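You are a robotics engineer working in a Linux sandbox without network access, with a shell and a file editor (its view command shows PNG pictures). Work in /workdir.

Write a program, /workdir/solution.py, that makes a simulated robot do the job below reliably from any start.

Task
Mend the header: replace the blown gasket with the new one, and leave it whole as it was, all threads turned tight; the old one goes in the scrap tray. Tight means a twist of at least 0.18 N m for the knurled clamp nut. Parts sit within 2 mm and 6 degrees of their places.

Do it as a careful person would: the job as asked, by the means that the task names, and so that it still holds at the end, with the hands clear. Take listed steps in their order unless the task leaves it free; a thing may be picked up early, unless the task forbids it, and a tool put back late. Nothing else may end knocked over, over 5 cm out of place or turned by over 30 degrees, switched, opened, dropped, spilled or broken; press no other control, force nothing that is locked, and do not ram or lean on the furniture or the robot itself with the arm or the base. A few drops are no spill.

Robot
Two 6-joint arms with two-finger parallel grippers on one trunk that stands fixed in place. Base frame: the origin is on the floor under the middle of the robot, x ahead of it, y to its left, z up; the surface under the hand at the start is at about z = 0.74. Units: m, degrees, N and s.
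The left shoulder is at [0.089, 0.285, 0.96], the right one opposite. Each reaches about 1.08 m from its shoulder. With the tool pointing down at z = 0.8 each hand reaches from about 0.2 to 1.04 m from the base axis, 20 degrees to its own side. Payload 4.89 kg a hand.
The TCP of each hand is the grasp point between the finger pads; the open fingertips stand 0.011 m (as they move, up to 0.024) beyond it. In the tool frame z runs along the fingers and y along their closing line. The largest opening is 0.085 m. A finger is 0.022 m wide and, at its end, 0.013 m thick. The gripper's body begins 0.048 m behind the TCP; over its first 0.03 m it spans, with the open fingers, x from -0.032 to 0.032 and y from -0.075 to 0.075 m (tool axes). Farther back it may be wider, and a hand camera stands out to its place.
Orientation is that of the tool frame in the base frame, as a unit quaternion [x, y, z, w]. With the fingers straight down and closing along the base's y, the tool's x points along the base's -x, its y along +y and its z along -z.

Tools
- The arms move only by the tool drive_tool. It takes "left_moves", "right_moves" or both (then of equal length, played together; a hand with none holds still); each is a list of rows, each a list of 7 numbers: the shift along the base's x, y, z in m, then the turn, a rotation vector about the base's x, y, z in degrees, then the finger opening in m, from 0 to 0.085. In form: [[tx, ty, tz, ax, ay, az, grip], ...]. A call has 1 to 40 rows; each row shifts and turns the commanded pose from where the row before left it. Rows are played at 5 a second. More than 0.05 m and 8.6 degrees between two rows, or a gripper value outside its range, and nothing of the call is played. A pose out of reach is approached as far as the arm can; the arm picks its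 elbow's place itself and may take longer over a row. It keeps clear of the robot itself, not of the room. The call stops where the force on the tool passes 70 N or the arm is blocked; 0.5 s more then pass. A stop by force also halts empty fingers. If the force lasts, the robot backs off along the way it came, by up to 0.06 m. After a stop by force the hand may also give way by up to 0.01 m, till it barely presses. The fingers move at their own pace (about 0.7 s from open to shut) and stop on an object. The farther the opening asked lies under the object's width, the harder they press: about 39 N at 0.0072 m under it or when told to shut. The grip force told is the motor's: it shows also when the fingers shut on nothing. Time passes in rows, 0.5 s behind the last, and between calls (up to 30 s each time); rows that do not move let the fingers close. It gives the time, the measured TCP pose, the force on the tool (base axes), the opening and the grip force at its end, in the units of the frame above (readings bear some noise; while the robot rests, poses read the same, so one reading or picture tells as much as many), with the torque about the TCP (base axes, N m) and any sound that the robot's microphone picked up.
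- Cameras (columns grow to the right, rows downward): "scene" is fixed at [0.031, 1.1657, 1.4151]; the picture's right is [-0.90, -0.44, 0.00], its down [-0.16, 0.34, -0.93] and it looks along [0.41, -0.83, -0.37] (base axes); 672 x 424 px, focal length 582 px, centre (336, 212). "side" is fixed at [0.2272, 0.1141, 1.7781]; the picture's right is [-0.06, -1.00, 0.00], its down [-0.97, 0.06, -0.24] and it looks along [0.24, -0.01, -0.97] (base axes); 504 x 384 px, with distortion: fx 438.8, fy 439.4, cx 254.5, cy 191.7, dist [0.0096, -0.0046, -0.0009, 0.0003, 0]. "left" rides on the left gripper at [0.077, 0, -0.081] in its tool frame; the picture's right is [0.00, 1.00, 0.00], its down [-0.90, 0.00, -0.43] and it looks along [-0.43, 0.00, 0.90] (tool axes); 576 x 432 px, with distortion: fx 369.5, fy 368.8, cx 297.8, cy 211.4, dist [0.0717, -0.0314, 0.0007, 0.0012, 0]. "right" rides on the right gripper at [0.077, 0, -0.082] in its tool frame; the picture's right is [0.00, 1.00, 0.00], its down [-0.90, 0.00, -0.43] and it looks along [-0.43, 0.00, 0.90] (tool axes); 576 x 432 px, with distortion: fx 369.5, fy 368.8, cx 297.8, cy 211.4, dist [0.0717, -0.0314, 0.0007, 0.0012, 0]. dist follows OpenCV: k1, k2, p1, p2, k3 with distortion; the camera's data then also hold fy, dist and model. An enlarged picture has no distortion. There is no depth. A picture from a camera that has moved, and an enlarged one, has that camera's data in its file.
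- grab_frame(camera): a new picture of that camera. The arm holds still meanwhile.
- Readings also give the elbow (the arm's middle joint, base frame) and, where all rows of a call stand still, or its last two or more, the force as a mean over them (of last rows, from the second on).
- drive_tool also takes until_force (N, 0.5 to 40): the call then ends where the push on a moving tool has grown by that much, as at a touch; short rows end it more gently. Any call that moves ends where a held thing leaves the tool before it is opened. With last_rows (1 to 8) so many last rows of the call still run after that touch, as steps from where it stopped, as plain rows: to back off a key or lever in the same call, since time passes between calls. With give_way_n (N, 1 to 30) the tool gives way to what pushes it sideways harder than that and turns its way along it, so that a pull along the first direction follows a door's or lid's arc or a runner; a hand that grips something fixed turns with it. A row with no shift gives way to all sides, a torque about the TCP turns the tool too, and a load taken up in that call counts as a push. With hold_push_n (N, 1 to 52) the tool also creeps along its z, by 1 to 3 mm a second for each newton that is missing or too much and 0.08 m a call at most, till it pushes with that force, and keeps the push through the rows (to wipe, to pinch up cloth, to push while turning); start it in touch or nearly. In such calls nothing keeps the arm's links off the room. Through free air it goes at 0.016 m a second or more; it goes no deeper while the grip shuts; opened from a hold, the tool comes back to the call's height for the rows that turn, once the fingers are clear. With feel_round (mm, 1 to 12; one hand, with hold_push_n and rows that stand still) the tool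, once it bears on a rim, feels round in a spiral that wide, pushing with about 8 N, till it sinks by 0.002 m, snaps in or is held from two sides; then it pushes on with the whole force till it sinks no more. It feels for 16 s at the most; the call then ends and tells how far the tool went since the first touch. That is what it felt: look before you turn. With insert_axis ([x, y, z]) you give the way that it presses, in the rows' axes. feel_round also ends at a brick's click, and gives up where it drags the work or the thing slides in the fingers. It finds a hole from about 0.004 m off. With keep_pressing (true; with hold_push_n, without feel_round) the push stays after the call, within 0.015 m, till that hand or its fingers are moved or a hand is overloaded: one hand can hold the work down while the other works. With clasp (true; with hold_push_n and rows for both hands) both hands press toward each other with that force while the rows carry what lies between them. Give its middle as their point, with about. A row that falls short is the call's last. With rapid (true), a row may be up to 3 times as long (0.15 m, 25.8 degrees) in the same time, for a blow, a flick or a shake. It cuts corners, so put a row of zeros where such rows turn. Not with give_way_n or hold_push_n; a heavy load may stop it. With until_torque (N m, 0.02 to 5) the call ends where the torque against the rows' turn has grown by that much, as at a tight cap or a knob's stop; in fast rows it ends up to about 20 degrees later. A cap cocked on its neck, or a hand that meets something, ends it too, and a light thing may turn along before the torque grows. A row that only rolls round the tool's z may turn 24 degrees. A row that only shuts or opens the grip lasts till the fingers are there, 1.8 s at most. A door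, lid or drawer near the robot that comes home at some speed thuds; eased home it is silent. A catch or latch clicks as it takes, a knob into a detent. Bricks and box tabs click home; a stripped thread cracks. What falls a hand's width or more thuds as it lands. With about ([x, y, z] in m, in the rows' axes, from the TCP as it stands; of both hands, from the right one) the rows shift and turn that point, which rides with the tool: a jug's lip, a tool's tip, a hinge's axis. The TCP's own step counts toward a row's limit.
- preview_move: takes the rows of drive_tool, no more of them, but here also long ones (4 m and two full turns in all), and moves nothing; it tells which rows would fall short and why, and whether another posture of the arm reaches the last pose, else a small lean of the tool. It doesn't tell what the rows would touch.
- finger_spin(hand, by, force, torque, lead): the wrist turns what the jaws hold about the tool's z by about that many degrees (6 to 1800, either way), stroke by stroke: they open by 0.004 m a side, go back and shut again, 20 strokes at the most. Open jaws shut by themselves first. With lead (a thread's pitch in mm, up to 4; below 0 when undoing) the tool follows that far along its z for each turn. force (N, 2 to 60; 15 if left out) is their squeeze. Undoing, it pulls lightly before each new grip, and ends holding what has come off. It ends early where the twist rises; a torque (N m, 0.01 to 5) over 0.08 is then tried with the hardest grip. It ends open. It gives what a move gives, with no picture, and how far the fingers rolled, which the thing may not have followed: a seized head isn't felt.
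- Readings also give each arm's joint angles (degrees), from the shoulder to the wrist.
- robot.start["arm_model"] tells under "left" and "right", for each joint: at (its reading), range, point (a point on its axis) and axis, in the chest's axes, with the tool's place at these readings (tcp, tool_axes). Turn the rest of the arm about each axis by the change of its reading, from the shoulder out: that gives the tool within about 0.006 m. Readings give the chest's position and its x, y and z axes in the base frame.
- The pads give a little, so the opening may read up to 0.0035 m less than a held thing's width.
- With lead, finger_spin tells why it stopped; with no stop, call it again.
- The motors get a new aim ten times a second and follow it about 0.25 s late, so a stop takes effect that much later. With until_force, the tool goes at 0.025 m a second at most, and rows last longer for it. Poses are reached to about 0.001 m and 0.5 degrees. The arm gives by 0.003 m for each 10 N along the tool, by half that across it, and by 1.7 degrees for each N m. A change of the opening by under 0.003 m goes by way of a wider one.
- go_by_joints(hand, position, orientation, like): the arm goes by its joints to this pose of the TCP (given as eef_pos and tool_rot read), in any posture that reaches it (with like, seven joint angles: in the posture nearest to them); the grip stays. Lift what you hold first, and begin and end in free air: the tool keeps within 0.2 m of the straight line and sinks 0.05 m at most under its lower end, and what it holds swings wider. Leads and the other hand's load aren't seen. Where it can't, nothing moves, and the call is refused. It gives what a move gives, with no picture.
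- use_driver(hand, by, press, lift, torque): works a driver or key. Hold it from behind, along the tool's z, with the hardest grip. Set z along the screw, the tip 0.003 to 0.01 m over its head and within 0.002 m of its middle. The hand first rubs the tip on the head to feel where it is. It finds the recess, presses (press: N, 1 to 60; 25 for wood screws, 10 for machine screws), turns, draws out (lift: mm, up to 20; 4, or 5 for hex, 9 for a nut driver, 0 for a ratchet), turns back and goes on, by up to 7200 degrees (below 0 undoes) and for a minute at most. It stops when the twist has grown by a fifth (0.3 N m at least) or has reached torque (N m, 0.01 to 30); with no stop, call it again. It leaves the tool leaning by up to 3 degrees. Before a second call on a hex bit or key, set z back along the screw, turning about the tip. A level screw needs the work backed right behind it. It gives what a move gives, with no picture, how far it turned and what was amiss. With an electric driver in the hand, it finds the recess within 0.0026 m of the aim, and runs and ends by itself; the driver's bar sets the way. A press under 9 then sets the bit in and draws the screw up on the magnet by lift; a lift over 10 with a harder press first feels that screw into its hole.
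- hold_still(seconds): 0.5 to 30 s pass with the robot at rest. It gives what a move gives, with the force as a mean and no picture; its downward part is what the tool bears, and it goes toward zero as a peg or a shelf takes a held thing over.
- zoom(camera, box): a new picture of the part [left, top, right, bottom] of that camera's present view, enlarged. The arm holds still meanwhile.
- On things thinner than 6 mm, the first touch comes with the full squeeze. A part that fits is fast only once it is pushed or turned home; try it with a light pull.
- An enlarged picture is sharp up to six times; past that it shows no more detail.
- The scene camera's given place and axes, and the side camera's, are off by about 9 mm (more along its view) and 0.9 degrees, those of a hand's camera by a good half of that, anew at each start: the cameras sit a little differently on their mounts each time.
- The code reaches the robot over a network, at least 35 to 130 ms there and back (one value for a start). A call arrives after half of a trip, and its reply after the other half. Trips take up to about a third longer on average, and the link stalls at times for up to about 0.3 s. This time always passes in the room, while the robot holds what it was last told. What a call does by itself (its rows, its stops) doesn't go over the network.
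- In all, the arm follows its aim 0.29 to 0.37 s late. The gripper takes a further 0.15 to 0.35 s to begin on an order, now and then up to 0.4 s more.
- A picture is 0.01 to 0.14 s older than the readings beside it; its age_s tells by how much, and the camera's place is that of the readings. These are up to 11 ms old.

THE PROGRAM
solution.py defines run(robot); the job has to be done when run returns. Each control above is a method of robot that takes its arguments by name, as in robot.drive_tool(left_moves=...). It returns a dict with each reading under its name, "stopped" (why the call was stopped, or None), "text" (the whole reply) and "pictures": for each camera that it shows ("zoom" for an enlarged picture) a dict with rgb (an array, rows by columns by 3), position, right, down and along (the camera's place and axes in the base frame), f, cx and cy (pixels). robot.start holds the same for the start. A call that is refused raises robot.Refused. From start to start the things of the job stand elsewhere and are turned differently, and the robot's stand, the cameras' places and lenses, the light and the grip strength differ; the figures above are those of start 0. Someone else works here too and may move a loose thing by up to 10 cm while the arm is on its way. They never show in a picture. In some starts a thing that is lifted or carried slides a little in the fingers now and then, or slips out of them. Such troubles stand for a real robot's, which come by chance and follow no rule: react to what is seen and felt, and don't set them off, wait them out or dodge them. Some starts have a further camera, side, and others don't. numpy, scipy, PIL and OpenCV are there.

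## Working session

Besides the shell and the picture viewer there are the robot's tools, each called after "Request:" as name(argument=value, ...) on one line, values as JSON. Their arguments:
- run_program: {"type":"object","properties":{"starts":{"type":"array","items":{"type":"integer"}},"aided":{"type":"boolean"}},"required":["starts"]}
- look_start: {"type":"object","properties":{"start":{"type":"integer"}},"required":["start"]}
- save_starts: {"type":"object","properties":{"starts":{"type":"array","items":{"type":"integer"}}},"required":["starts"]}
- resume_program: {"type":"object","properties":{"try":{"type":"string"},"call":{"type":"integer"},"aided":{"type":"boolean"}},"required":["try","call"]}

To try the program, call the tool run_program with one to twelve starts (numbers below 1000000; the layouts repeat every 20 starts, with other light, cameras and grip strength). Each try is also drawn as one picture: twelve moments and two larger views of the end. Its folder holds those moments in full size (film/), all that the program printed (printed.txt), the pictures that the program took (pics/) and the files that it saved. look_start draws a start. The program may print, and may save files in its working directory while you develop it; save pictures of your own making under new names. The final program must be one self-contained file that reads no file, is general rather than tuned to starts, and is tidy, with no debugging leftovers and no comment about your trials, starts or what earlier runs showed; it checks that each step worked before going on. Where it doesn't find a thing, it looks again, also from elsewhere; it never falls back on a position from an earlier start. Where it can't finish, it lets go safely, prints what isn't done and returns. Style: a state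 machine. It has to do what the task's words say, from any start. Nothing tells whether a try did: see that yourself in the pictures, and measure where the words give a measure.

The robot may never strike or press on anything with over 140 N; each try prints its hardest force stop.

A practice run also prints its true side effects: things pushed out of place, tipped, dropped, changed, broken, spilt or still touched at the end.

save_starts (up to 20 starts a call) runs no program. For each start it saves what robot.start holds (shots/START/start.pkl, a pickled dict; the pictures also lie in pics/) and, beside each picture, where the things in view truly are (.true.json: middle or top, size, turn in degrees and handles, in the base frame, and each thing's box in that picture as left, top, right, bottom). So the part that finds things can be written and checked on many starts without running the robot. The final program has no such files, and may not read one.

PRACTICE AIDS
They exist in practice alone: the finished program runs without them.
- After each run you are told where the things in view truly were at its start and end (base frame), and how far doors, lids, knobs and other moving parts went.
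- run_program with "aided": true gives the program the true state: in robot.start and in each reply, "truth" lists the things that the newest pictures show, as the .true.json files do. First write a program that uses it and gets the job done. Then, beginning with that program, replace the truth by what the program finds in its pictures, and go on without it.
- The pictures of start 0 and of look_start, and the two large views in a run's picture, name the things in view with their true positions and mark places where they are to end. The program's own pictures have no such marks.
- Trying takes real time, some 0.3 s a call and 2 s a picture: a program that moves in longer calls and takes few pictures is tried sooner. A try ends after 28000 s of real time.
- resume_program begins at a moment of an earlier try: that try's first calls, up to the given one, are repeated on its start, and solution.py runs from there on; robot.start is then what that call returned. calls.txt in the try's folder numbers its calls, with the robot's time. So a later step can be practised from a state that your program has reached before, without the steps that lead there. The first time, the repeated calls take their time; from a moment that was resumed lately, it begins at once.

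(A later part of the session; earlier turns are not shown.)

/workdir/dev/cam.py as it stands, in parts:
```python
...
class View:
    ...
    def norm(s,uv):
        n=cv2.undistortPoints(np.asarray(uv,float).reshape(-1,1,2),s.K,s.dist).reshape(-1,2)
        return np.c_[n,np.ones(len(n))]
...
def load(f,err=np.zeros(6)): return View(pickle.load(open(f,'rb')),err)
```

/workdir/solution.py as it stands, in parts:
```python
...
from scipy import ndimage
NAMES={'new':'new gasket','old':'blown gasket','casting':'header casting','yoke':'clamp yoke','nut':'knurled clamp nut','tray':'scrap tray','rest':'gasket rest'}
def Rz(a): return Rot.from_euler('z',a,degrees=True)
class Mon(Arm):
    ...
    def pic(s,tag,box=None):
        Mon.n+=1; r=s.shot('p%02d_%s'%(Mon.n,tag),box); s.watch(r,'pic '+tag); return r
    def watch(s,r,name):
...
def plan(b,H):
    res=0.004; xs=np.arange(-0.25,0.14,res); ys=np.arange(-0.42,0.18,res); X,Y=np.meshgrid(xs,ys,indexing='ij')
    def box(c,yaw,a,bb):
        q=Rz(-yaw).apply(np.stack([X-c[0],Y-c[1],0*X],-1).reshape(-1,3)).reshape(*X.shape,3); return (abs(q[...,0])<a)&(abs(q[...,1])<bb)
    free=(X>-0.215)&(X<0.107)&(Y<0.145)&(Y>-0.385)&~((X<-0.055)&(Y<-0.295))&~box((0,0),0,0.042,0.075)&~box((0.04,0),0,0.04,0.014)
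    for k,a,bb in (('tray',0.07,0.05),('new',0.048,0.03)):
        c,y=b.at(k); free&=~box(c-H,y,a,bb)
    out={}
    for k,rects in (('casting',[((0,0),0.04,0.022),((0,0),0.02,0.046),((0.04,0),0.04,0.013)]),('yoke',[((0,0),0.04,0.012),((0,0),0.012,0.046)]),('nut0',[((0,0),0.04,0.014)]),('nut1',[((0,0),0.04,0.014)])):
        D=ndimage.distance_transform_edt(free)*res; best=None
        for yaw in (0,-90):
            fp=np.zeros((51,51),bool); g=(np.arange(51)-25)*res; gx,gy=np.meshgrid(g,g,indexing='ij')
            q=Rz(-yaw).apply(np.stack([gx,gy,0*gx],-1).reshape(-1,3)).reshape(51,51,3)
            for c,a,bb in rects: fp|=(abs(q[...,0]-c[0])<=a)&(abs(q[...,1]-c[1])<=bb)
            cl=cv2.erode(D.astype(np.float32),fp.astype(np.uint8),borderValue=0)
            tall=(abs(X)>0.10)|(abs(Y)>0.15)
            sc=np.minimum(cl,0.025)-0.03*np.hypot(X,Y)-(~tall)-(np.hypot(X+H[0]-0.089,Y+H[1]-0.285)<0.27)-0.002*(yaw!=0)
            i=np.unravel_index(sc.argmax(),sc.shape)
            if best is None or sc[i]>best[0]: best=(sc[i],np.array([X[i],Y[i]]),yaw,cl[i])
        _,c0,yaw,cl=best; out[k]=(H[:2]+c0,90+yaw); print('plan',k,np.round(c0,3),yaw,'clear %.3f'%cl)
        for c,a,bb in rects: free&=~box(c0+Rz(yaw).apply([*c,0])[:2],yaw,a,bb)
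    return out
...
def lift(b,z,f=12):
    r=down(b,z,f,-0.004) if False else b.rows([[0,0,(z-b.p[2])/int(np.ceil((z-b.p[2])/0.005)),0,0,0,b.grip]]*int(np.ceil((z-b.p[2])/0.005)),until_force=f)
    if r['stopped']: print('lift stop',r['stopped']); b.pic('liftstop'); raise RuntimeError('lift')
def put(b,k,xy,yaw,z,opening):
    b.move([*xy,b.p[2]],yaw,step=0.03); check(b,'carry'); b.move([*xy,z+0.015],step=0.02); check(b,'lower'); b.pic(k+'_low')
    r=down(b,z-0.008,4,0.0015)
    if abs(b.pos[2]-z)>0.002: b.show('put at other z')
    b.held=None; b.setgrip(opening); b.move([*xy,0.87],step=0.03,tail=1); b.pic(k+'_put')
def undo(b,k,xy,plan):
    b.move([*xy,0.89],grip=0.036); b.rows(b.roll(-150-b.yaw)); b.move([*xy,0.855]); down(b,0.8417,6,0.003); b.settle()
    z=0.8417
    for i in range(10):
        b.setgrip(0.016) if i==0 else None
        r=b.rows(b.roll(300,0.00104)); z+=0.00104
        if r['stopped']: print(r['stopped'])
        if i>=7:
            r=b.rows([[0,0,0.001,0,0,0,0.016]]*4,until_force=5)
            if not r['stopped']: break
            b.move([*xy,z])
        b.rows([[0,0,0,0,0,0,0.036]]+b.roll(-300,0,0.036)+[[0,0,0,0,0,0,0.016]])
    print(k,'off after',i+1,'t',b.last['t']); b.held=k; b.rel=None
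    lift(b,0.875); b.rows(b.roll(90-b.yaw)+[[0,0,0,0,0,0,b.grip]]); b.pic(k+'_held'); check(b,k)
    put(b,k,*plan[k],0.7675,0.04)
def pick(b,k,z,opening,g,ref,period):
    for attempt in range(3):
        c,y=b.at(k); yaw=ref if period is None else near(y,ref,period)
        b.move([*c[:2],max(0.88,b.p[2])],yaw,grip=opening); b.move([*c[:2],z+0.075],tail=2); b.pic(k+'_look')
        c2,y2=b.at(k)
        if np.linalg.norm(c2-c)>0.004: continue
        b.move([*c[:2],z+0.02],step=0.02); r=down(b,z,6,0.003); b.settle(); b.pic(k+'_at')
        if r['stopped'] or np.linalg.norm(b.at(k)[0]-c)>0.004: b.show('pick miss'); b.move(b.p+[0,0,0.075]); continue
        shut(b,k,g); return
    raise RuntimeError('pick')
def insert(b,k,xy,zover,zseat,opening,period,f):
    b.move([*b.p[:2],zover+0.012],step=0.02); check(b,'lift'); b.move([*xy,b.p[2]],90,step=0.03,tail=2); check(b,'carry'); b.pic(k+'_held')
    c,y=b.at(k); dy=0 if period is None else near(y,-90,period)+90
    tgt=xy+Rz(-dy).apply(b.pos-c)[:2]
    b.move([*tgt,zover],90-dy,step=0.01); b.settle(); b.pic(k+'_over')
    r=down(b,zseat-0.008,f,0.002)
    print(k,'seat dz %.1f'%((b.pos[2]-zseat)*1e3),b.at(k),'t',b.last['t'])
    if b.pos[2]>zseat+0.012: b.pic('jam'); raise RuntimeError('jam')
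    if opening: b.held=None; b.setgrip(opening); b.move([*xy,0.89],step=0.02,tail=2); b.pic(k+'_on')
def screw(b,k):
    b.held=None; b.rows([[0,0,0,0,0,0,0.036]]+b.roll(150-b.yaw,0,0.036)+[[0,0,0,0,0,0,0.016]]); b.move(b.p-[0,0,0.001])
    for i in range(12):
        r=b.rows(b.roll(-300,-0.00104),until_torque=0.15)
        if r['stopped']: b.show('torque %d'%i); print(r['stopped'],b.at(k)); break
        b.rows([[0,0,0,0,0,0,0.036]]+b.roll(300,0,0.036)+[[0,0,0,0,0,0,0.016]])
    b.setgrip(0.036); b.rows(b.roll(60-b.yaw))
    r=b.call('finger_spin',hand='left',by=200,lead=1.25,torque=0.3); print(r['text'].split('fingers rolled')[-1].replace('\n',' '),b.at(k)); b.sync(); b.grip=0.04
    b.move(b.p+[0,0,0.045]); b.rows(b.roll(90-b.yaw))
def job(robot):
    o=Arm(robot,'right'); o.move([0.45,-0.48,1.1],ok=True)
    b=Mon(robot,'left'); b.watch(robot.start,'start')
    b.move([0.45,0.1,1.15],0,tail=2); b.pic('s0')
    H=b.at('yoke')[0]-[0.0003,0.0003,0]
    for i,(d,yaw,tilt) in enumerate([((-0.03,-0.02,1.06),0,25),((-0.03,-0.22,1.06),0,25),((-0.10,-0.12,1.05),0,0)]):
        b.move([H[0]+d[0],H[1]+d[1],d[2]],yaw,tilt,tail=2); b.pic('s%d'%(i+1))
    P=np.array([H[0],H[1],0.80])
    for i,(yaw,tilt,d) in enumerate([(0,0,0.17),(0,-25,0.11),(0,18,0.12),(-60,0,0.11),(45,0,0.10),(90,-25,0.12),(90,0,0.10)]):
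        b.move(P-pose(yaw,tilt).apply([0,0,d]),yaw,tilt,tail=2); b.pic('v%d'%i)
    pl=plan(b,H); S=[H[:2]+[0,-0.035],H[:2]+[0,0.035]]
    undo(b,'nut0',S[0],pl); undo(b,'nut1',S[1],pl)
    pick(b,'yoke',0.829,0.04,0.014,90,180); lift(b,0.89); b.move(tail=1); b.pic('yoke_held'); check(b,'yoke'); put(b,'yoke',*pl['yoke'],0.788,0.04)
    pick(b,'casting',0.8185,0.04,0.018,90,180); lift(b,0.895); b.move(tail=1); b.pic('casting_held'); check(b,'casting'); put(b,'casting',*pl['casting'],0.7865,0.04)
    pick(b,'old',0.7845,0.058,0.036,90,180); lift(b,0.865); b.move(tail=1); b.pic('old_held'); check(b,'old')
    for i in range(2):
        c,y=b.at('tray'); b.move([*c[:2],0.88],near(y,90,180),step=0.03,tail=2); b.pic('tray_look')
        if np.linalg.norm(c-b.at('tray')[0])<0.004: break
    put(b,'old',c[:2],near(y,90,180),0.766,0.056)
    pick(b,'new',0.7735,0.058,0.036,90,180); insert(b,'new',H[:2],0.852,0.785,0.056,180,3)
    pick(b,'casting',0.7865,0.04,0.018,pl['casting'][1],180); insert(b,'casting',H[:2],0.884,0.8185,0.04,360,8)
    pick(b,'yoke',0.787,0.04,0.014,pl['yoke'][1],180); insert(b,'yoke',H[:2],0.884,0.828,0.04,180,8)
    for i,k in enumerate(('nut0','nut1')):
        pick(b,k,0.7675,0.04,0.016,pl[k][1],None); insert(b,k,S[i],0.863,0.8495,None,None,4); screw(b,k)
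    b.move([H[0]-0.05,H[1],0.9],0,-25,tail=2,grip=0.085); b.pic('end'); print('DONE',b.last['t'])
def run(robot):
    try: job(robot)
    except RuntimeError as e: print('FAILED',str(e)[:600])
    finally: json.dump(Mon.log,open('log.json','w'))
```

```bash
cd /workdir && python3 - <<'E'
import pickle,json,numpy as np
st=pickle.load(open('shots/12/start.pkl','rb'))
print(st.keys())
for k,v in st['arm_model']['left'].items(): 
    if isinstance(v,list) and isinstance(v[0],dict):
        for j in v: print(j)
    else: print(k,v)
print([ (k,v) for k,v in st['arm_model'].items() if k not in('left','right')])
for s in range(20):
    st=pickle.load(open(f'shots/{s}/start.pkl','rb')); print(st['chest position'],end=' ')
E
grep -h "preview" -r dev/*.py | head; grep -l preview runs/*/printed.txt
```

```text
dict_keys(['stopped', 'text', 't', 'left_eef_pos', 'left_tool_rot', 'left_wrist_force', 'left_ft_torque', 'left_opening', 'left_grasp_force', 'left_joint angles', 'left_elbow', 'right_eef_pos', 'right_tool_rot', 'right_wrist_force', 'right_ft_torque', 'right_opening', 'right_grasp_force', 'right_joint angles', 'right_elbow', 'chest position', 'chest axes', 'pictures', 'arm_model'])
at [-3.54, 14.55, 0.0, 81.68, 96.24, 90.0, -3.54]
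range [[-170.0, 170.0], [-95.0, 112.0], [0.0, 0.0], [2.0, 164.0], [-66.0, 273.0], [-170.0, 170.0], [-175.0, 175.0]]
point [[0.06, 0.42, 0.0], [0.0685, 0.2823, 0.0], [0.0685, 0.2823, 0.0], [0.167, 0.4196, 0.4114], [0.556, 0.4436, 0.3688], [0.5638, 0.3169, 0.3688], [0.6636, 0.3231, 0.2688]]
axis [[0.0, 0.0, -1.0], [-0.0617, 0.9981, 0.0], [0.0, 0.0, 0.0], [-0.0617, 0.9981, 0.0], [0.0617, -0.9981, 0.0], [0.9981, 0.0617, 0.0001], [-0.0001, 0.0, 1.0]]
slides [False, False, False, False, False, False, False]
tcp [0.6636, 0.3231, 0.1268]
tool_axes [[-1.0, 0.0, -0.0001], [0.0, 1.0, 0.0], [0.0001, 0.0, -1.0]]
[]
[0.0, -0.0, 0.9602] [0.0001, 0.0001, 0.96] [0.0, 0.0001, 0.9599] [0.0001, 0.0001, 0.9601] [0.0, 0.0003, 0.9599] [0.0001, 0.0, 0.96] [0.0001, 0.0001, 0.9601] [0.0001, -0.0, 0.9599] [0.0, -0.0, 0.9598] [0.0, 0.0, 0.9601] [0.0001, 0.0001, 0.96] [-0.0001, 0.0, 0.9601] [0.0001, -0.0001, 0.96] [0.0001, -0.0, 0.96] [0.0, -0.0, 0.96] [-0.0001, 0.0, 0.9601] [0.0, 0.0, 0.9598] [-0.0001, 0.0, 0.9601] [0.0002, 0.0001, 0.9602] [-0.0, -0.0, 0.9601] 
```

```bash
cd /workdir && cat > dev/kin.py <<'E'
import numpy as np
from scipy.spatial.transform import Rotation as Rot
DOWN = Rot.from_quat([0,1,0,0])
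def pose(yaw,tilt=0): return Rot.from_euler('z',yaw,degrees=True)*Rot.from_euler('y',tilt,degrees=True)*DOWN
class Chain:
    def __init__(self, start, hand):
        m = start['arm_model'][hand]
        axes, origin = np.array(start['chest axes'], float), np.array(start['chest position'])
        self.used = [i for i, (lo, hi) in enumerate(m['range']) if hi > lo]
        self.at = np.radians(m['at'])[self.used]
        self.range = np.array(m['range'])[self.used]
        self.point = origin + np.array(m['point'])[self.used] @ axes
        self.axis = np.array(m['axis'])[self.used] @ axes
        self.tcp = origin + np.array(m['tcp']) @ axes
        self.frame = (np.array(m['tool_axes']) @ axes).T
    def forward(self, q):
        R, t, points, axes = np.eye(3), np.zeros(3), [], []
        turns = Rot.from_rotvec(self.axis * (q - self.at)[:, None]).as_matrix()
        for point, axis, turn in zip(self.point, self.axis, turns):
            points.append(R @ point + t); axes.append(R @ axis)
            t = t + R @ (point - turn @ point); R = R @ turn
        p = R @ self.tcp + t
        return p, R @ self.frame, np.vstack([np.cross(axes, p - np.array(points)).T, np.transpose(axes)])
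    def solve(self, p, R):
        q = self.at.copy()
        for _ in range(40):
            at, frame, J = self.forward(q)
            e = np.r_[p - at, Rot.from_matrix(R.as_matrix() @ frame.T).as_rotvec()]
            if np.abs(e).max() < 1e-3:
                q = np.degrees(q); q[-1] = (q[-1] + 180) % 360 - 180
                return q
            step = np.linalg.solve(J.T @ J + 1e-4 * np.eye(len(q)), J.T @ e)
            q += step * min(1, 0.3 / np.abs(step[:-1]).max())
        return None
if __name__=='__main__':
    import pickle,time
    np.set_printoptions(suppress=True,precision=1)
    st=pickle.load(open('/workdir/shots/12/start.pkl','rb')); c=Chain(st,'left')
    t=time.time()
    for p,y,tl in [((0.4265,0.0406,0.8433),144.4,0),((0.749,0.104,1.08),0,18.6),((0.877,0.09,0.90),90,0),((0.877,0.09,0.93),90,0),((0.9,-0.069,0.775),106,0),((0.9,-0.069,0.775),106,20),((0.9,-0.069,0.775),106,25),((0.9,-0.069,0.80),-74,-25),((0.9,-0.069,0.85),-74,-25),((0.9,-0.069,0.775),-74,-30),((0.26,0.17,0.77),90,0),((0.26,-0.2,0.77),-170,0)]:
        print(p,y,tl,c.solve(np.array(p),pose(y,tl)))
    print(time.time()-t)
E
python3 dev/kin.py
```

```text
(0.4265, 0.0406, 0.8433) 144.4 0 [ 31.3  18.4 116.9 135.3  90.  175.7]
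(0.749, 0.104, 1.08) 0 18.6 [13.1 59.7  5.2 46.8 85.9 12.4]
(0.877, 0.09, 0.9) 90 0 [ 13.2  63.   28.5  91.6  90.  103.2]
(0.877, 0.09, 0.93) 90 0 [ 13.2  63.1  24.   87.1  90.  103.2]
(0.9, -0.069, 0.775) 106 0 None
(0.9, -0.069, 0.775) 106 20 [ 18.2  79.5  18.7 109.7  73.6 125.9]
(0.9, -0.069, 0.775) 106 25 [ 17.1  76.   27.7 118.   69.3 125.8]
(0.9, -0.069, 0.8) -74 -25 [ 17.1  74.5  27.  115.9  69.3 -54.2]
(0.9, -0.069, 0.85) -74 -25 [ 17.1  72.1  24.7 111.1  69.3 -54.2]
(0.9, -0.069, 0.775) -74 -30 [ 16.1  74.3  33.5 124.9  64.9 -54.1]
(0.26, 0.17, 0.77) 90 0 [ 26.6   7.9 152.4 160.3  90.  116.6]
(0.26, -0.2, 0.77) -170 0 [  60.3   38.4   97.4  135.8   90.  -109.7]
0.10461115837097168
```

```bash
cd /workdir && cat > dev/arm.py <<'E'
import numpy as np
import cv2
from scipy import ndimage
from scipy.optimize import least_squares
from scipy.spatial.transform import Rotation as Rot

UP = np.array([0.0, 0.0, 1.0])
DOWN = Rot.from_quat([0, 1, 0, 0])


class Trouble(Exception):
    """A step that cannot be carried on."""


def turn_z(degrees):
    return Rot.from_euler("z", degrees, degrees=True)


def hand_pose(yaw, lean=0.0):
    """Fingers down, turned about the vertical and leant about their closing line."""
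    return turn_z(yaw) * Rot.from_euler("y", lean, degrees=True) * DOWN


class Chain:
    """Kinematics of one arm, to know beforehand what it reaches."""

    def __init__(self, start, hand):
        model = start["arm_model"][hand]
        axes, origin = np.array(start["chest axes"], float), np.array(start["chest position"])
        self.used = [i for i, (low, high) in enumerate(model["range"]) if high > low]
        self.at = np.radians(model["at"])[self.used]
        self.range = np.array(model["range"])[self.used]
        self.point = origin + np.array(model["point"])[self.used] @ axes
        self.axis = np.array(model["axis"])[self.used] @ axes
        self.tcp = origin + np.array(model["tcp"]) @ axes
        self.frame = (np.array(model["tool_axes"]) @ axes).T

    def forward(self, q):
        R, t, points, axes = np.eye(3), np.zeros(3), [], []
        turns = Rot.from_rotvec(self.axis * (q - self.at)[:, None]).as_matrix()
        for point, axis, turn in zip(self.point, self.axis, turns):
            points.append(R @ point + t)
            axes.append(R @ axis)
            t, R = t + R @ (point - turn @ point), R @ turn
        p = R @ self.tcp + t
        return p, R @ self.frame, np.vstack([np.cross(axes, p - np.array(points)).T, np.transpose(axes)])

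    def solve(self, p, R, margin=8.0):
        """Joint angles for a pose, or None if it is not reached with some margin."""
        q = self.at.copy()
        for _ in range(30):
            at, frame, J = self.forward(q)
            miss = np.r_[p - at, Rot.from_matrix(R.as_matrix() @ frame.T).as_rotvec()]
            if np.abs(miss).max() < 1e-3:
                q = np.degrees(q)
                q[-1] = (q[-1] + 180) % 360 - 180
                inside = (q > self.range[:, 0] + margin) & (q < self.range[:, 1] - margin)
                return q if inside.all() else None
            step = np.linalg.solve(J.T @ J + 1e-4 * np.eye(len(q)), J.T @ miss)
            q += step * min(1, 0.3 / max(np.abs(step[:-1]).max(), 1e-9))
        return None

    def heading(self, q):
        """The hand's turn about the vertical, not wrapped round."""
        return q[0] * self.axis[0, 2] + q[-1] * self.axis[-1, 2]


class Arm:
    """One arm: keeps track of the commanded pose (p, R) and moves to absolute ones."""

    def __init__(self, robot, hand):
        self.robot, self.hand = robot, hand
        self.chain = Chain(robot.start, hand)
        self.reply = robot.start
        self.grip = min(0.085, self.read("opening"))
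        self.sync()

    def read(self, name):
        return self.reply[f"{self.hand}_{name}"]

    @property
    def pos(self):
        return np.array(self.read("eef_pos"))

    @property
    def rot(self):
        return Rot.from_quat(self.read("tool_rot"))

    @property
    def joints(self):
        return np.array(self.read("joint angles"))[self.chain.used]

    @property
    def holding(self):
        return self.read("grasp_force") > 10 and self.read("opening") > self.grip + 0.003

    def sync(self):
        self.p, self.R = self.pos, self.rot

    def call(self, name, **options):
        self.reply = getattr(self.robot, name)(**options)
        return self.reply["stopped"]

    def drive(self, rows, **options):
        """Plays rows; returns why they were stopped, or None."""
        rows = np.array(rows, float)
        self.grip = rows[-1, 6]
        for first in range(0, len(rows), 40):
            part, p0 = rows[first:first + 40], self.p
            stopped = self.call("drive_tool", **{f"{self.hand}_moves": part.tolist()}, **options)
            way = part[:, :3].sum(0)
            self.p = p0 + way
            for row in part:
                self.R = Rot.from_rotvec(row[3:6], degrees=True) * self.R
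            if not stopped and ("short by" in self.reply["text"] or np.linalg.norm(self.p - self.pos) > 0.012):
                stopped = "fell short"
            if stopped:
                if "row's line" in stopped and way.any() and np.abs(part[:, 3:6]).sum() < 0.5:
                    self.p = p0 + way * np.dot(self.pos - p0, way) / np.dot(way, way)
                else:
                    self.sync()
                return stopped
        return None

    def still(self, grip=None):
        return [[0, 0, 0, 0, 0, 0, self.grip if grip is None else grip]]

    def move(self, p=None, R=None, grip=None, step=0.04, rest=0, **options):
        """A straight move; the wrist turns the way that stays within its range."""
        way = np.zeros(3) if p is None else np.asarray(p) - self.p
        yaw, tilt = 0.0, np.zeros(3)
        if R is not None:
            q = self.chain.solve(self.p + way, R, 0)
            if q is None:
                return "out of reach"
            yaw = self.chain.heading(q) - self.chain.heading(self.joints)
            tilt = (self.R.inv() * turn_z(-yaw) * R).as_rotvec()
        n = int(max(1, np.ceil(np.linalg.norm(way) / step), np.ceil((abs(yaw) + np.degrees(np.linalg.norm(tilt))) / 8)))
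        poses = [turn_z(yaw * i / n) * self.R * Rot.from_rotvec(tilt * i / n) for i in range(n + 1)]
        self.grip = self.grip if grip is None else grip
        rows = [[*way / n, *(b * a.inv()).as_rotvec(degrees=True), self.grip] for a, b in zip(poses, poses[1:])]
        return self.drive(rows + self.still() * rest, **options)

    def feel(self, z, force, step=0.002):
        """Goes up or down to a height; true if it met something on the way."""
        return bool(self.move([*self.p[:2], z], step=step, until_force=force))

    def settle(self, target):
        """Takes out what the joints' friction leaves of a move."""
        for _ in range(3):
            miss = target - self.pos
            if np.linalg.norm(miss) < 0.0006:
                break
            self.drive([[*0.7 * miss, 0, 0, 0, self.grip]])

    def roll(self, degrees, rise=0.0, grip=None):
        """Rows that turn the hand about the vertical."""
        n = max(1, int(np.ceil(abs(degrees) / 23.5)))
        return [[0, 0, rise / n, 0, 0, degrees / n, self.grip if grip is None else grip]] * n

    def wrist_room(self, sense):
        """Degrees that the wrist can still turn about the vertical in this sense."""
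        way = sense * self.chain.axis[-1, 2]
        return abs(self.chain.range[-1][int(way > 0)]) - 8 - way * self.joints[-1]

    def set_grip(self, opening):
        return self.drive(self.still(opening))
E
cat > dev/e9.py <<'E'
import json,pickle
np.set_printoptions(suppress=True,linewidth=200)
NAMES={'new':'new gasket','old':'blown gasket','casting':'header casting','yoke':'clamp yoke','nut':'knurled clamp nut','tray':'scrap tray','rest':'gasket rest'}
Rz=turn_z
class Mon(Arm):
    log=[]; known={}; held=None; rel=None; n=0
    def call(s,name,**k):
        st=super().call(name,**k); s.watch(s.reply,name); return st
    @property
    def yaw(s): return (s.rot*DOWN.inv()).as_euler('ZYX',degrees=True)[0]
    def show(s,tag=''):
        r=s.reply; print(tag,'t',r['t'],s.pos,'e',np.round((s.pos-s.p)*1e3,1),'F',s.read('wrist_force'),'T',s.read('ft_torque'),s.read('opening'),s.read('grasp_force'),(r['stopped'] or '')[:200])
    def pic(s,tag):
        Mon.n+=1; name='p%02d_%s'%(Mon.n,tag); r=s.robot.grab_frame(camera='left'); p=dict(r['pictures']['left'])
        p.update(tcp=s.pos,quat=s.rot.as_quat(),truth=r.get('truth'),opening=s.read('opening')); pickle.dump(p,open(name+'.pkl','wb')); s.watch(r,'pic '+tag)
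    def watch(s,r,name):
        T=[t for t in r.get('truth') or [] if 'centre' in t]; tm=s.reply['t']
        s.log.append(dict(t=tm,call=name,pos=s.pos.tolist(),quat=s.rot.as_quat().tolist(),F=s.read('wrist_force'),T=s.read('ft_torque'),op=s.read('opening'),gf=s.read('grasp_force'),stopped=r.get('stopped'),sound=r.get('sound'),held=s.held,truth=[(t['name'],t['centre'],t['yaw'],t['tilt']) for t in T if t['name'] in NAMES.values()]))
        if r.get('sound'): print('SOUND',tm,r['sound'])
        for key,nm in NAMES.items():
            c=[t for t in T if t['name']==nm]
            if key=='nut':
                if 'nut0' not in s.known:
                    if len(c)==2: c.sort(key=lambda t:t['centre'][1]); s.known['nut0'],s.known['nut1']=c
                    continue
                d=lambda k,t: np.linalg.norm(np.array(s.known[k]['centre'])-t['centre']) if k!=s.held else np.linalg.norm(s.pos-[0,0,0.019]-t['centre'])
                if len(c)==2: items=list(zip(('nut0','nut1'),c if d('nut0',c[0])+d('nut1',c[1])<d('nut0',c[1])+d('nut1',c[0]) else c[::-1]))
                else: items=[(min(('nut0','nut1'),key=lambda k:d(k,t)),t) for t in c]
            else: items=[(key,t) for t in c]
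            for k,t in items:
                if k==s.held:
                    rel=np.r_[s.rot.inv().apply(np.array(t['centre'])-s.pos)*1e3,(t['yaw']-s.yaw+180)%360-180,t['tilt']]
                    big=s.rel is not None and (np.abs(rel-s.rel)>[1.7,1.7,1.7,2.5,2.5]).any()
                    if big: print('SLIDE',tm,k,np.round(s.rel,1),'->',np.round(rel,1),'z %.3f'%s.pos[2],s.read('opening'),s.read('grasp_force'))
                    if s.rel is None or big: s.rel=rel
                elif k in s.known and (np.linalg.norm(np.array(t['centre'])-s.known[k]['centre'])>0.005 or abs(t['tilt']-s.known[k]['tilt'])>3):
                    print('MOVED',tm,k,s.known[k]['centre'],s.known[k]['yaw'],'->',t['centre'],t['yaw'],t['tilt'],'hand',np.round(s.pos,3))
                s.known[k]=t
    def at(s,k):
        t=s.known[k]; c=np.array(t['centre'],float)
        if k=='casting': c=c-Rz(t['yaw']+90).apply([0.029,0,0])
        return c,t['yaw']
    def go(s,*a,**k):
        st=s.move(*a,**k)
        if st: s.show('go'); raise Trouble(st)
    def view(s,tag,target,yaw,lean,d):
        out=np.r_[target[:2]-s.chain.point[0][:2],0]; ax=np.cross(out,UP)/np.linalg.norm(out)
        for a in range(0,60,5):
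            R=Rot.from_rotvec(ax*a,degrees=True)*hand_pose(yaw,lean); p=target-R.apply([0,0,d])
            if s.chain.solve(p,R) is not None: break
        s.go(p,R,rest=2); s.pic(tag)
    def grasp_pose(s,c,yaws,depth,rise):
        for lean in (0,10,-10,15,-15,20,-20,25,-25):
            o=[]
            for y in yaws:
                R=hand_pose(y,lean); p=c-R.apply([0,0,depth]); q=s.chain.solve(p+UP*rise,R)
                if q is not None: o.append((abs(q[-1]-s.joints[-1]),len(o),p,R))
            if o: return min(o)[2:]
        raise Trouble('reach')
def plan(b,H):
    res=0.004; xs=np.arange(-0.25,0.14,res); ys=np.arange(-0.42,0.18,res); X,Y=np.meshgrid(xs,ys,indexing='ij')
    def box(c,yaw,a,bb):
        q=Rz(-yaw).apply(np.stack([X-c[0],Y-c[1],0*X],-1).reshape(-1,3)).reshape(*X.shape,3); return (abs(q[...,0])<a)&(abs(q[...,1])<bb)
    free=(X>-0.215)&(X<0.107)&(Y<0.145)&(Y>-0.385)&~((X<-0.055)&(Y<-0.295))&~box((0,0),0,0.042,0.075)&~box((0.04,0),0,0.04,0.014)
    for k,a,bb in (('tray',0.07,0.05),('new',0.048,0.03)):
        c,y=b.at(k); free&=~box(c-H,y,a,bb)
    out={}
    for k,rects in (('casting',[((0,0),0.04,0.022),((0,0),0.02,0.046),((0.04,0),0.04,0.013)]),('yoke',[((0,0),0.04,0.012),((0,0),0.012,0.046)]),('nut0',[((0,0),0.04,0.014)]),('nut1',[((0,0),0.04,0.014)])):
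        D=ndimage.distance_transform_edt(free)*res; best=None
        for yaw in (0,-90):
            fp=np.zeros((51,51),bool); g=(np.arange(51)-25)*res; gx,gy=np.meshgrid(g,g,indexing='ij')
            q=Rz(-yaw).apply(np.stack([gx,gy,0*gx],-1).reshape(-1,3)).reshape(51,51,3)
            for c,a,bb in rects: fp|=(abs(q[...,0]-c[0])<=a)&(abs(q[...,1]-c[1])<=bb)
            cl=cv2.erode(D.astype(np.float32),fp.astype(np.uint8),borderValue=0)
            tall=(abs(X)>0.10)|(abs(Y)>0.15); far=np.hypot(X+H[0]-0.06,Y+H[1]-0.42)
            sc=np.minimum(cl,0.025)-0.03*np.hypot(X,Y)-(~tall)-(far<0.3)-(far>0.89)-0.002*(yaw!=0)
            i=np.unravel_index(sc.argmax(),sc.shape)
            if best is None or sc[i]>best[0]: best=(sc[i],np.array([X[i],Y[i]]),yaw,cl[i])
        _,c0,yaw,cl=best; out[k]=(H[:2]+c0,90+yaw)
        if cl<0.02: print('plan',k,np.round(c0,3),yaw,'clear %.3f'%cl)
        for c,a,bb in rects: free&=~box(c0+Rz(yaw).apply([*c,0])[:2],yaw,a,bb)
    return out
def shut(b,k,g):
    b.set_grip(g)
    if not b.holding: b.show('EMPTY'); raise Trouble('empty '+k)
    b.held=k; b.rel=None; b.watch(b.reply,'again')
class Lost(Exception): pass
def check(b,tag):
    if not b.holding:
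        b.show('LOST '+tag); k=b.held; b.held=None; b.pic('lost'); b.move(b.p+[0,0,0.08],grip=0.085,rest=2); b.pic('lost'); print(k,b.known[k]); raise Trouble('lost')
def lift(b,z,f=14):
    st=b.move([*b.p[:2],z],step=0.005,until_force=f)
    if st: b.show('lift stop'); check(b,'lift'); b.pic('liftstop'); raise Trouble('lift')
def carry(b,*a,**k):
    st=b.move(*a,**k)
    if st: b.show('carry stop')
    check(b,'carry')
    if st: raise Trouble(st)
def put(b,k,xy,R,z,opening):
    carry(b,[*xy,b.p[2]],R,step=0.03); carry(b,[*xy,z+0.015],step=0.02); b.pic(k+'_low')
    b.feel(z-0.008,4,0.0015)
    if abs(b.pos[2]-z)>0.003: b.show('put at other z')
    b.held=None; b.set_grip(opening); b.go([*xy,0.87],step=0.03,rest=1); b.pic(k+'_put')
def undo(b,k,xy,plan):
    b.go([*xy,0.89],grip=0.036); b.drive(b.roll(-b.wrist_room(-1))); b.go([*xy,0.855]); b.feel(0.8417,6,0.003); b.settle(np.r_[xy,0.8417])
    z=0.8417; b.set_grip(0.016); a=b.wrist_room(1)
    for i in range(10):
        st=b.drive(b.roll(a,a/360*0.00125)); z+=a/360*0.00125
        if st: b.show('stroke')
        if i>=6:
            if not b.feel(z+0.004,5,0.001): break
            b.go([*xy,z])
        b.drive(b.still(0.036)+b.roll(-a,0,0.036)+b.still(0.016))
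    if i!=6: print(k,'off after',i+1,a)
    b.held=k; b.rel=None; b.watch(b.reply,'again')
    lift(b,0.875); b.drive(b.roll(90-b.chain.heading(b.joints))+b.still()); b.pic(k+'_held'); check(b,k)
    put(b,k,plan[k][0],hand_pose(plan[k][1]),0.7675,0.04)
def pick(b,k,z,opening,g,ref=None):
    for attempt in range(4):
        c,y=b.at(k); p,R=b.grasp_pose(c,[y,y+180] if ref is None else [ref],z-c[2] if z>0.1 else z,0.09); z=p[2] if z<0.1 and 0 else z
        b.go([*p[:2],max(0.88,b.p[2])],R,grip=opening); b.go(p+UP*0.075,rest=2); b.pic(k+'_look')
        c2,y2=b.at(k)
        if np.linalg.norm(c2-c)>0.004: continue
        b.go(p+UP*0.02,step=0.02); st=b.feel(p[2],6,0.003); b.settle(p); b.pic(k+'_at')
        if st or np.linalg.norm(b.at(k)[0]-c)>0.004: b.show('pick miss'); b.go(b.p+UP*0.075); continue
        shut(b,k,g); return y
    raise Trouble('pick')
def insert(b,k,xy,zover,zseat,opening,period,f):
    carry(b,[*b.p[:2],zover+0.012],step=0.02)
    y=b.at(k)[1]; o=[]
    for dy in ([90-b.yaw] if period is None else [-90-y,-90-y+period]):
        q=b.chain.solve(np.r_[xy,b.p[2]],Rz(dy)*b.R)
        if q is not None: o.append((abs(q[-1]-b.joints[-1]),dy))
    carry(b,[*xy,b.p[2]],Rz(min(o)[1])*b.R,step=0.03,rest=2); b.pic(k+'_held')
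    c,y=b.at(k); dy=0 if period is None else -((y+90+period/2)%period-period/2)
    tgt=np.r_[xy+Rz(dy).apply(b.pos-c)[:2],zover]
    carry(b,tgt,Rz(dy)*b.R,step=0.01); b.settle(tgt); b.pic(k+'_over')
    b.feel(zseat-0.008,f,0.002); check(b,'insert')
    if abs(b.pos[2]-zseat)>0.003: print(k,'seat dz %.1f'%((b.pos[2]-zseat)*1e3),b.at(k),b.known[k]['tilt'],'t',b.reply['t'])
    if b.pos[2]>zseat+0.025: b.pic('jam'); raise Trouble('jam')
    if opening: b.held=None; b.set_grip(opening); b.go([*b.p[:2],0.89],step=0.02,rest=2); b.pic(k+'_on')
def screw(b,k):
    b.held=None; b.drive(b.still(0.036)+b.roll(b.wrist_room(1),0,0.036)+b.still(0.016)); b.go(b.p-[0,0,0.001]); a=b.wrist_room(-1)
    for i in range(12):
        st=b.drive(b.roll(-a,-a/360*0.00125),until_torque=0.15)
        if st: b.show('torque %d'%i); break
        b.drive(b.still(0.036)+b.roll(a,0,0.036)+b.still(0.016))
    y=b.at(k)[1]; b.set_grip(0.036); b.drive(b.roll(b.wrist_room(1)-150))
    b.call('finger_spin',hand='left',by=200,lead=1.25,torque=0.3); print(b.reply['text'].split('fingers rolled')[-1].replace('\n',' '),y,b.at(k)); b.sync(); b.grip=0.04
    b.go(b.p+[0,0,0.045])
def job(robot):
    o=Arm(robot,'right'); o.move([0.45,-0.5,1.1])
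    b=Mon(robot,'left'); b.watch(robot.start,'start')
    b.go([0.45,0.1,1.15],hand_pose(0),rest=2); b.pic('s0')
    H=b.at('yoke')[0]-[0.0003,0.0003,0]
    for i,(d,yaw,lean) in enumerate([((-0.05,-0.02),0,20),((-0.05,-0.22),0,20),((-0.10,-0.12),0,5)]):
        b.view('s%d'%(i+1),np.r_[H[:2]+d+[-0.33*np.sin(np.radians(lean)),0],0.74],yaw,lean,0.33)
    P=np.array([H[0],H[1],0.80])
    for i,(yaw,tilt,d) in enumerate([(0,0,0.17),(0,-25,0.11),(0,18,0.12),(-60,0,0.11),(45,0,0.10),(90,-25,0.12),(90,0,0.10)]):
        b.view('v%d'%i,P,yaw,tilt,d)
    pl=plan(b,H); S=[H[:2]+[0,-0.035],H[:2]+[0,0.035]]
    undo(b,'nut0',S[0],pl); undo(b,'nut1',S[1],pl)
    pick(b,'yoke',0.829,0.04,0.014,90); lift(b,0.89); carry(b,rest=1); b.pic('yoke_held'); put(b,'yoke',pl['yoke'][0],hand_pose(pl['yoke'][1]),0.788,0.04)
    pick(b,'casting',0.8185,0.04,0.018,90); lift(b,0.895); carry(b,rest=1); b.pic('casting_held'); put(b,'casting',pl['casting'][0],hand_pose(pl['casting'][1]),0.7865,0.04)
    pick(b,'old',0.7845,0.058,0.036,90); lift(b,0.865); carry(b,rest=1); b.pic('old_held')
    for i in range(2):
        c,y=b.at('tray'); p,R=b.grasp_pose(c,[y,y+180],0.01,0.12); carry(b,[*c[:2],0.88],R,step=0.03,rest=2); b.pic('tray_look')
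        if np.linalg.norm(c-b.at('tray')[0])<0.004: break
    put(b,'old',c[:2],R,0.766,0.056)
    pick(b,'new',0.016,0.058,0.036); insert(b,'new',H[:2],0.854,0.787,0.056,180,3)
    pick(b,'casting',0.7865,0.04,0.018); insert(b,'casting',H[:2],0.884,0.8185,0.04,360,8)
    pick(b,'yoke',0.787,0.04,0.014); insert(b,'yoke',H[:2],0.884,0.828,0.04,180,8)
    for i,k in enumerate(('nut0','nut1')):
        pick(b,k,0.7675,0.04,0.016,pl[k][1]); insert(b,k,S[i],0.863,0.8495,None,None,4); screw(b,k)
    b.go([H[0]-0.05,H[1],0.9],hand_pose(0,-25),rest=2,grip=0.085); b.pic('end'); print('DONE',b.reply['t'])
def run(robot):
    try: job(robot)
    except Trouble as e: print('FAILED',str(e)[:600])
    finally: json.dump(Mon.log,open('log.json','w'))
E
cat dev/arm.py dev/e9.py > solution.py && python3 -c "import solution"
```

```text
(no output)
```

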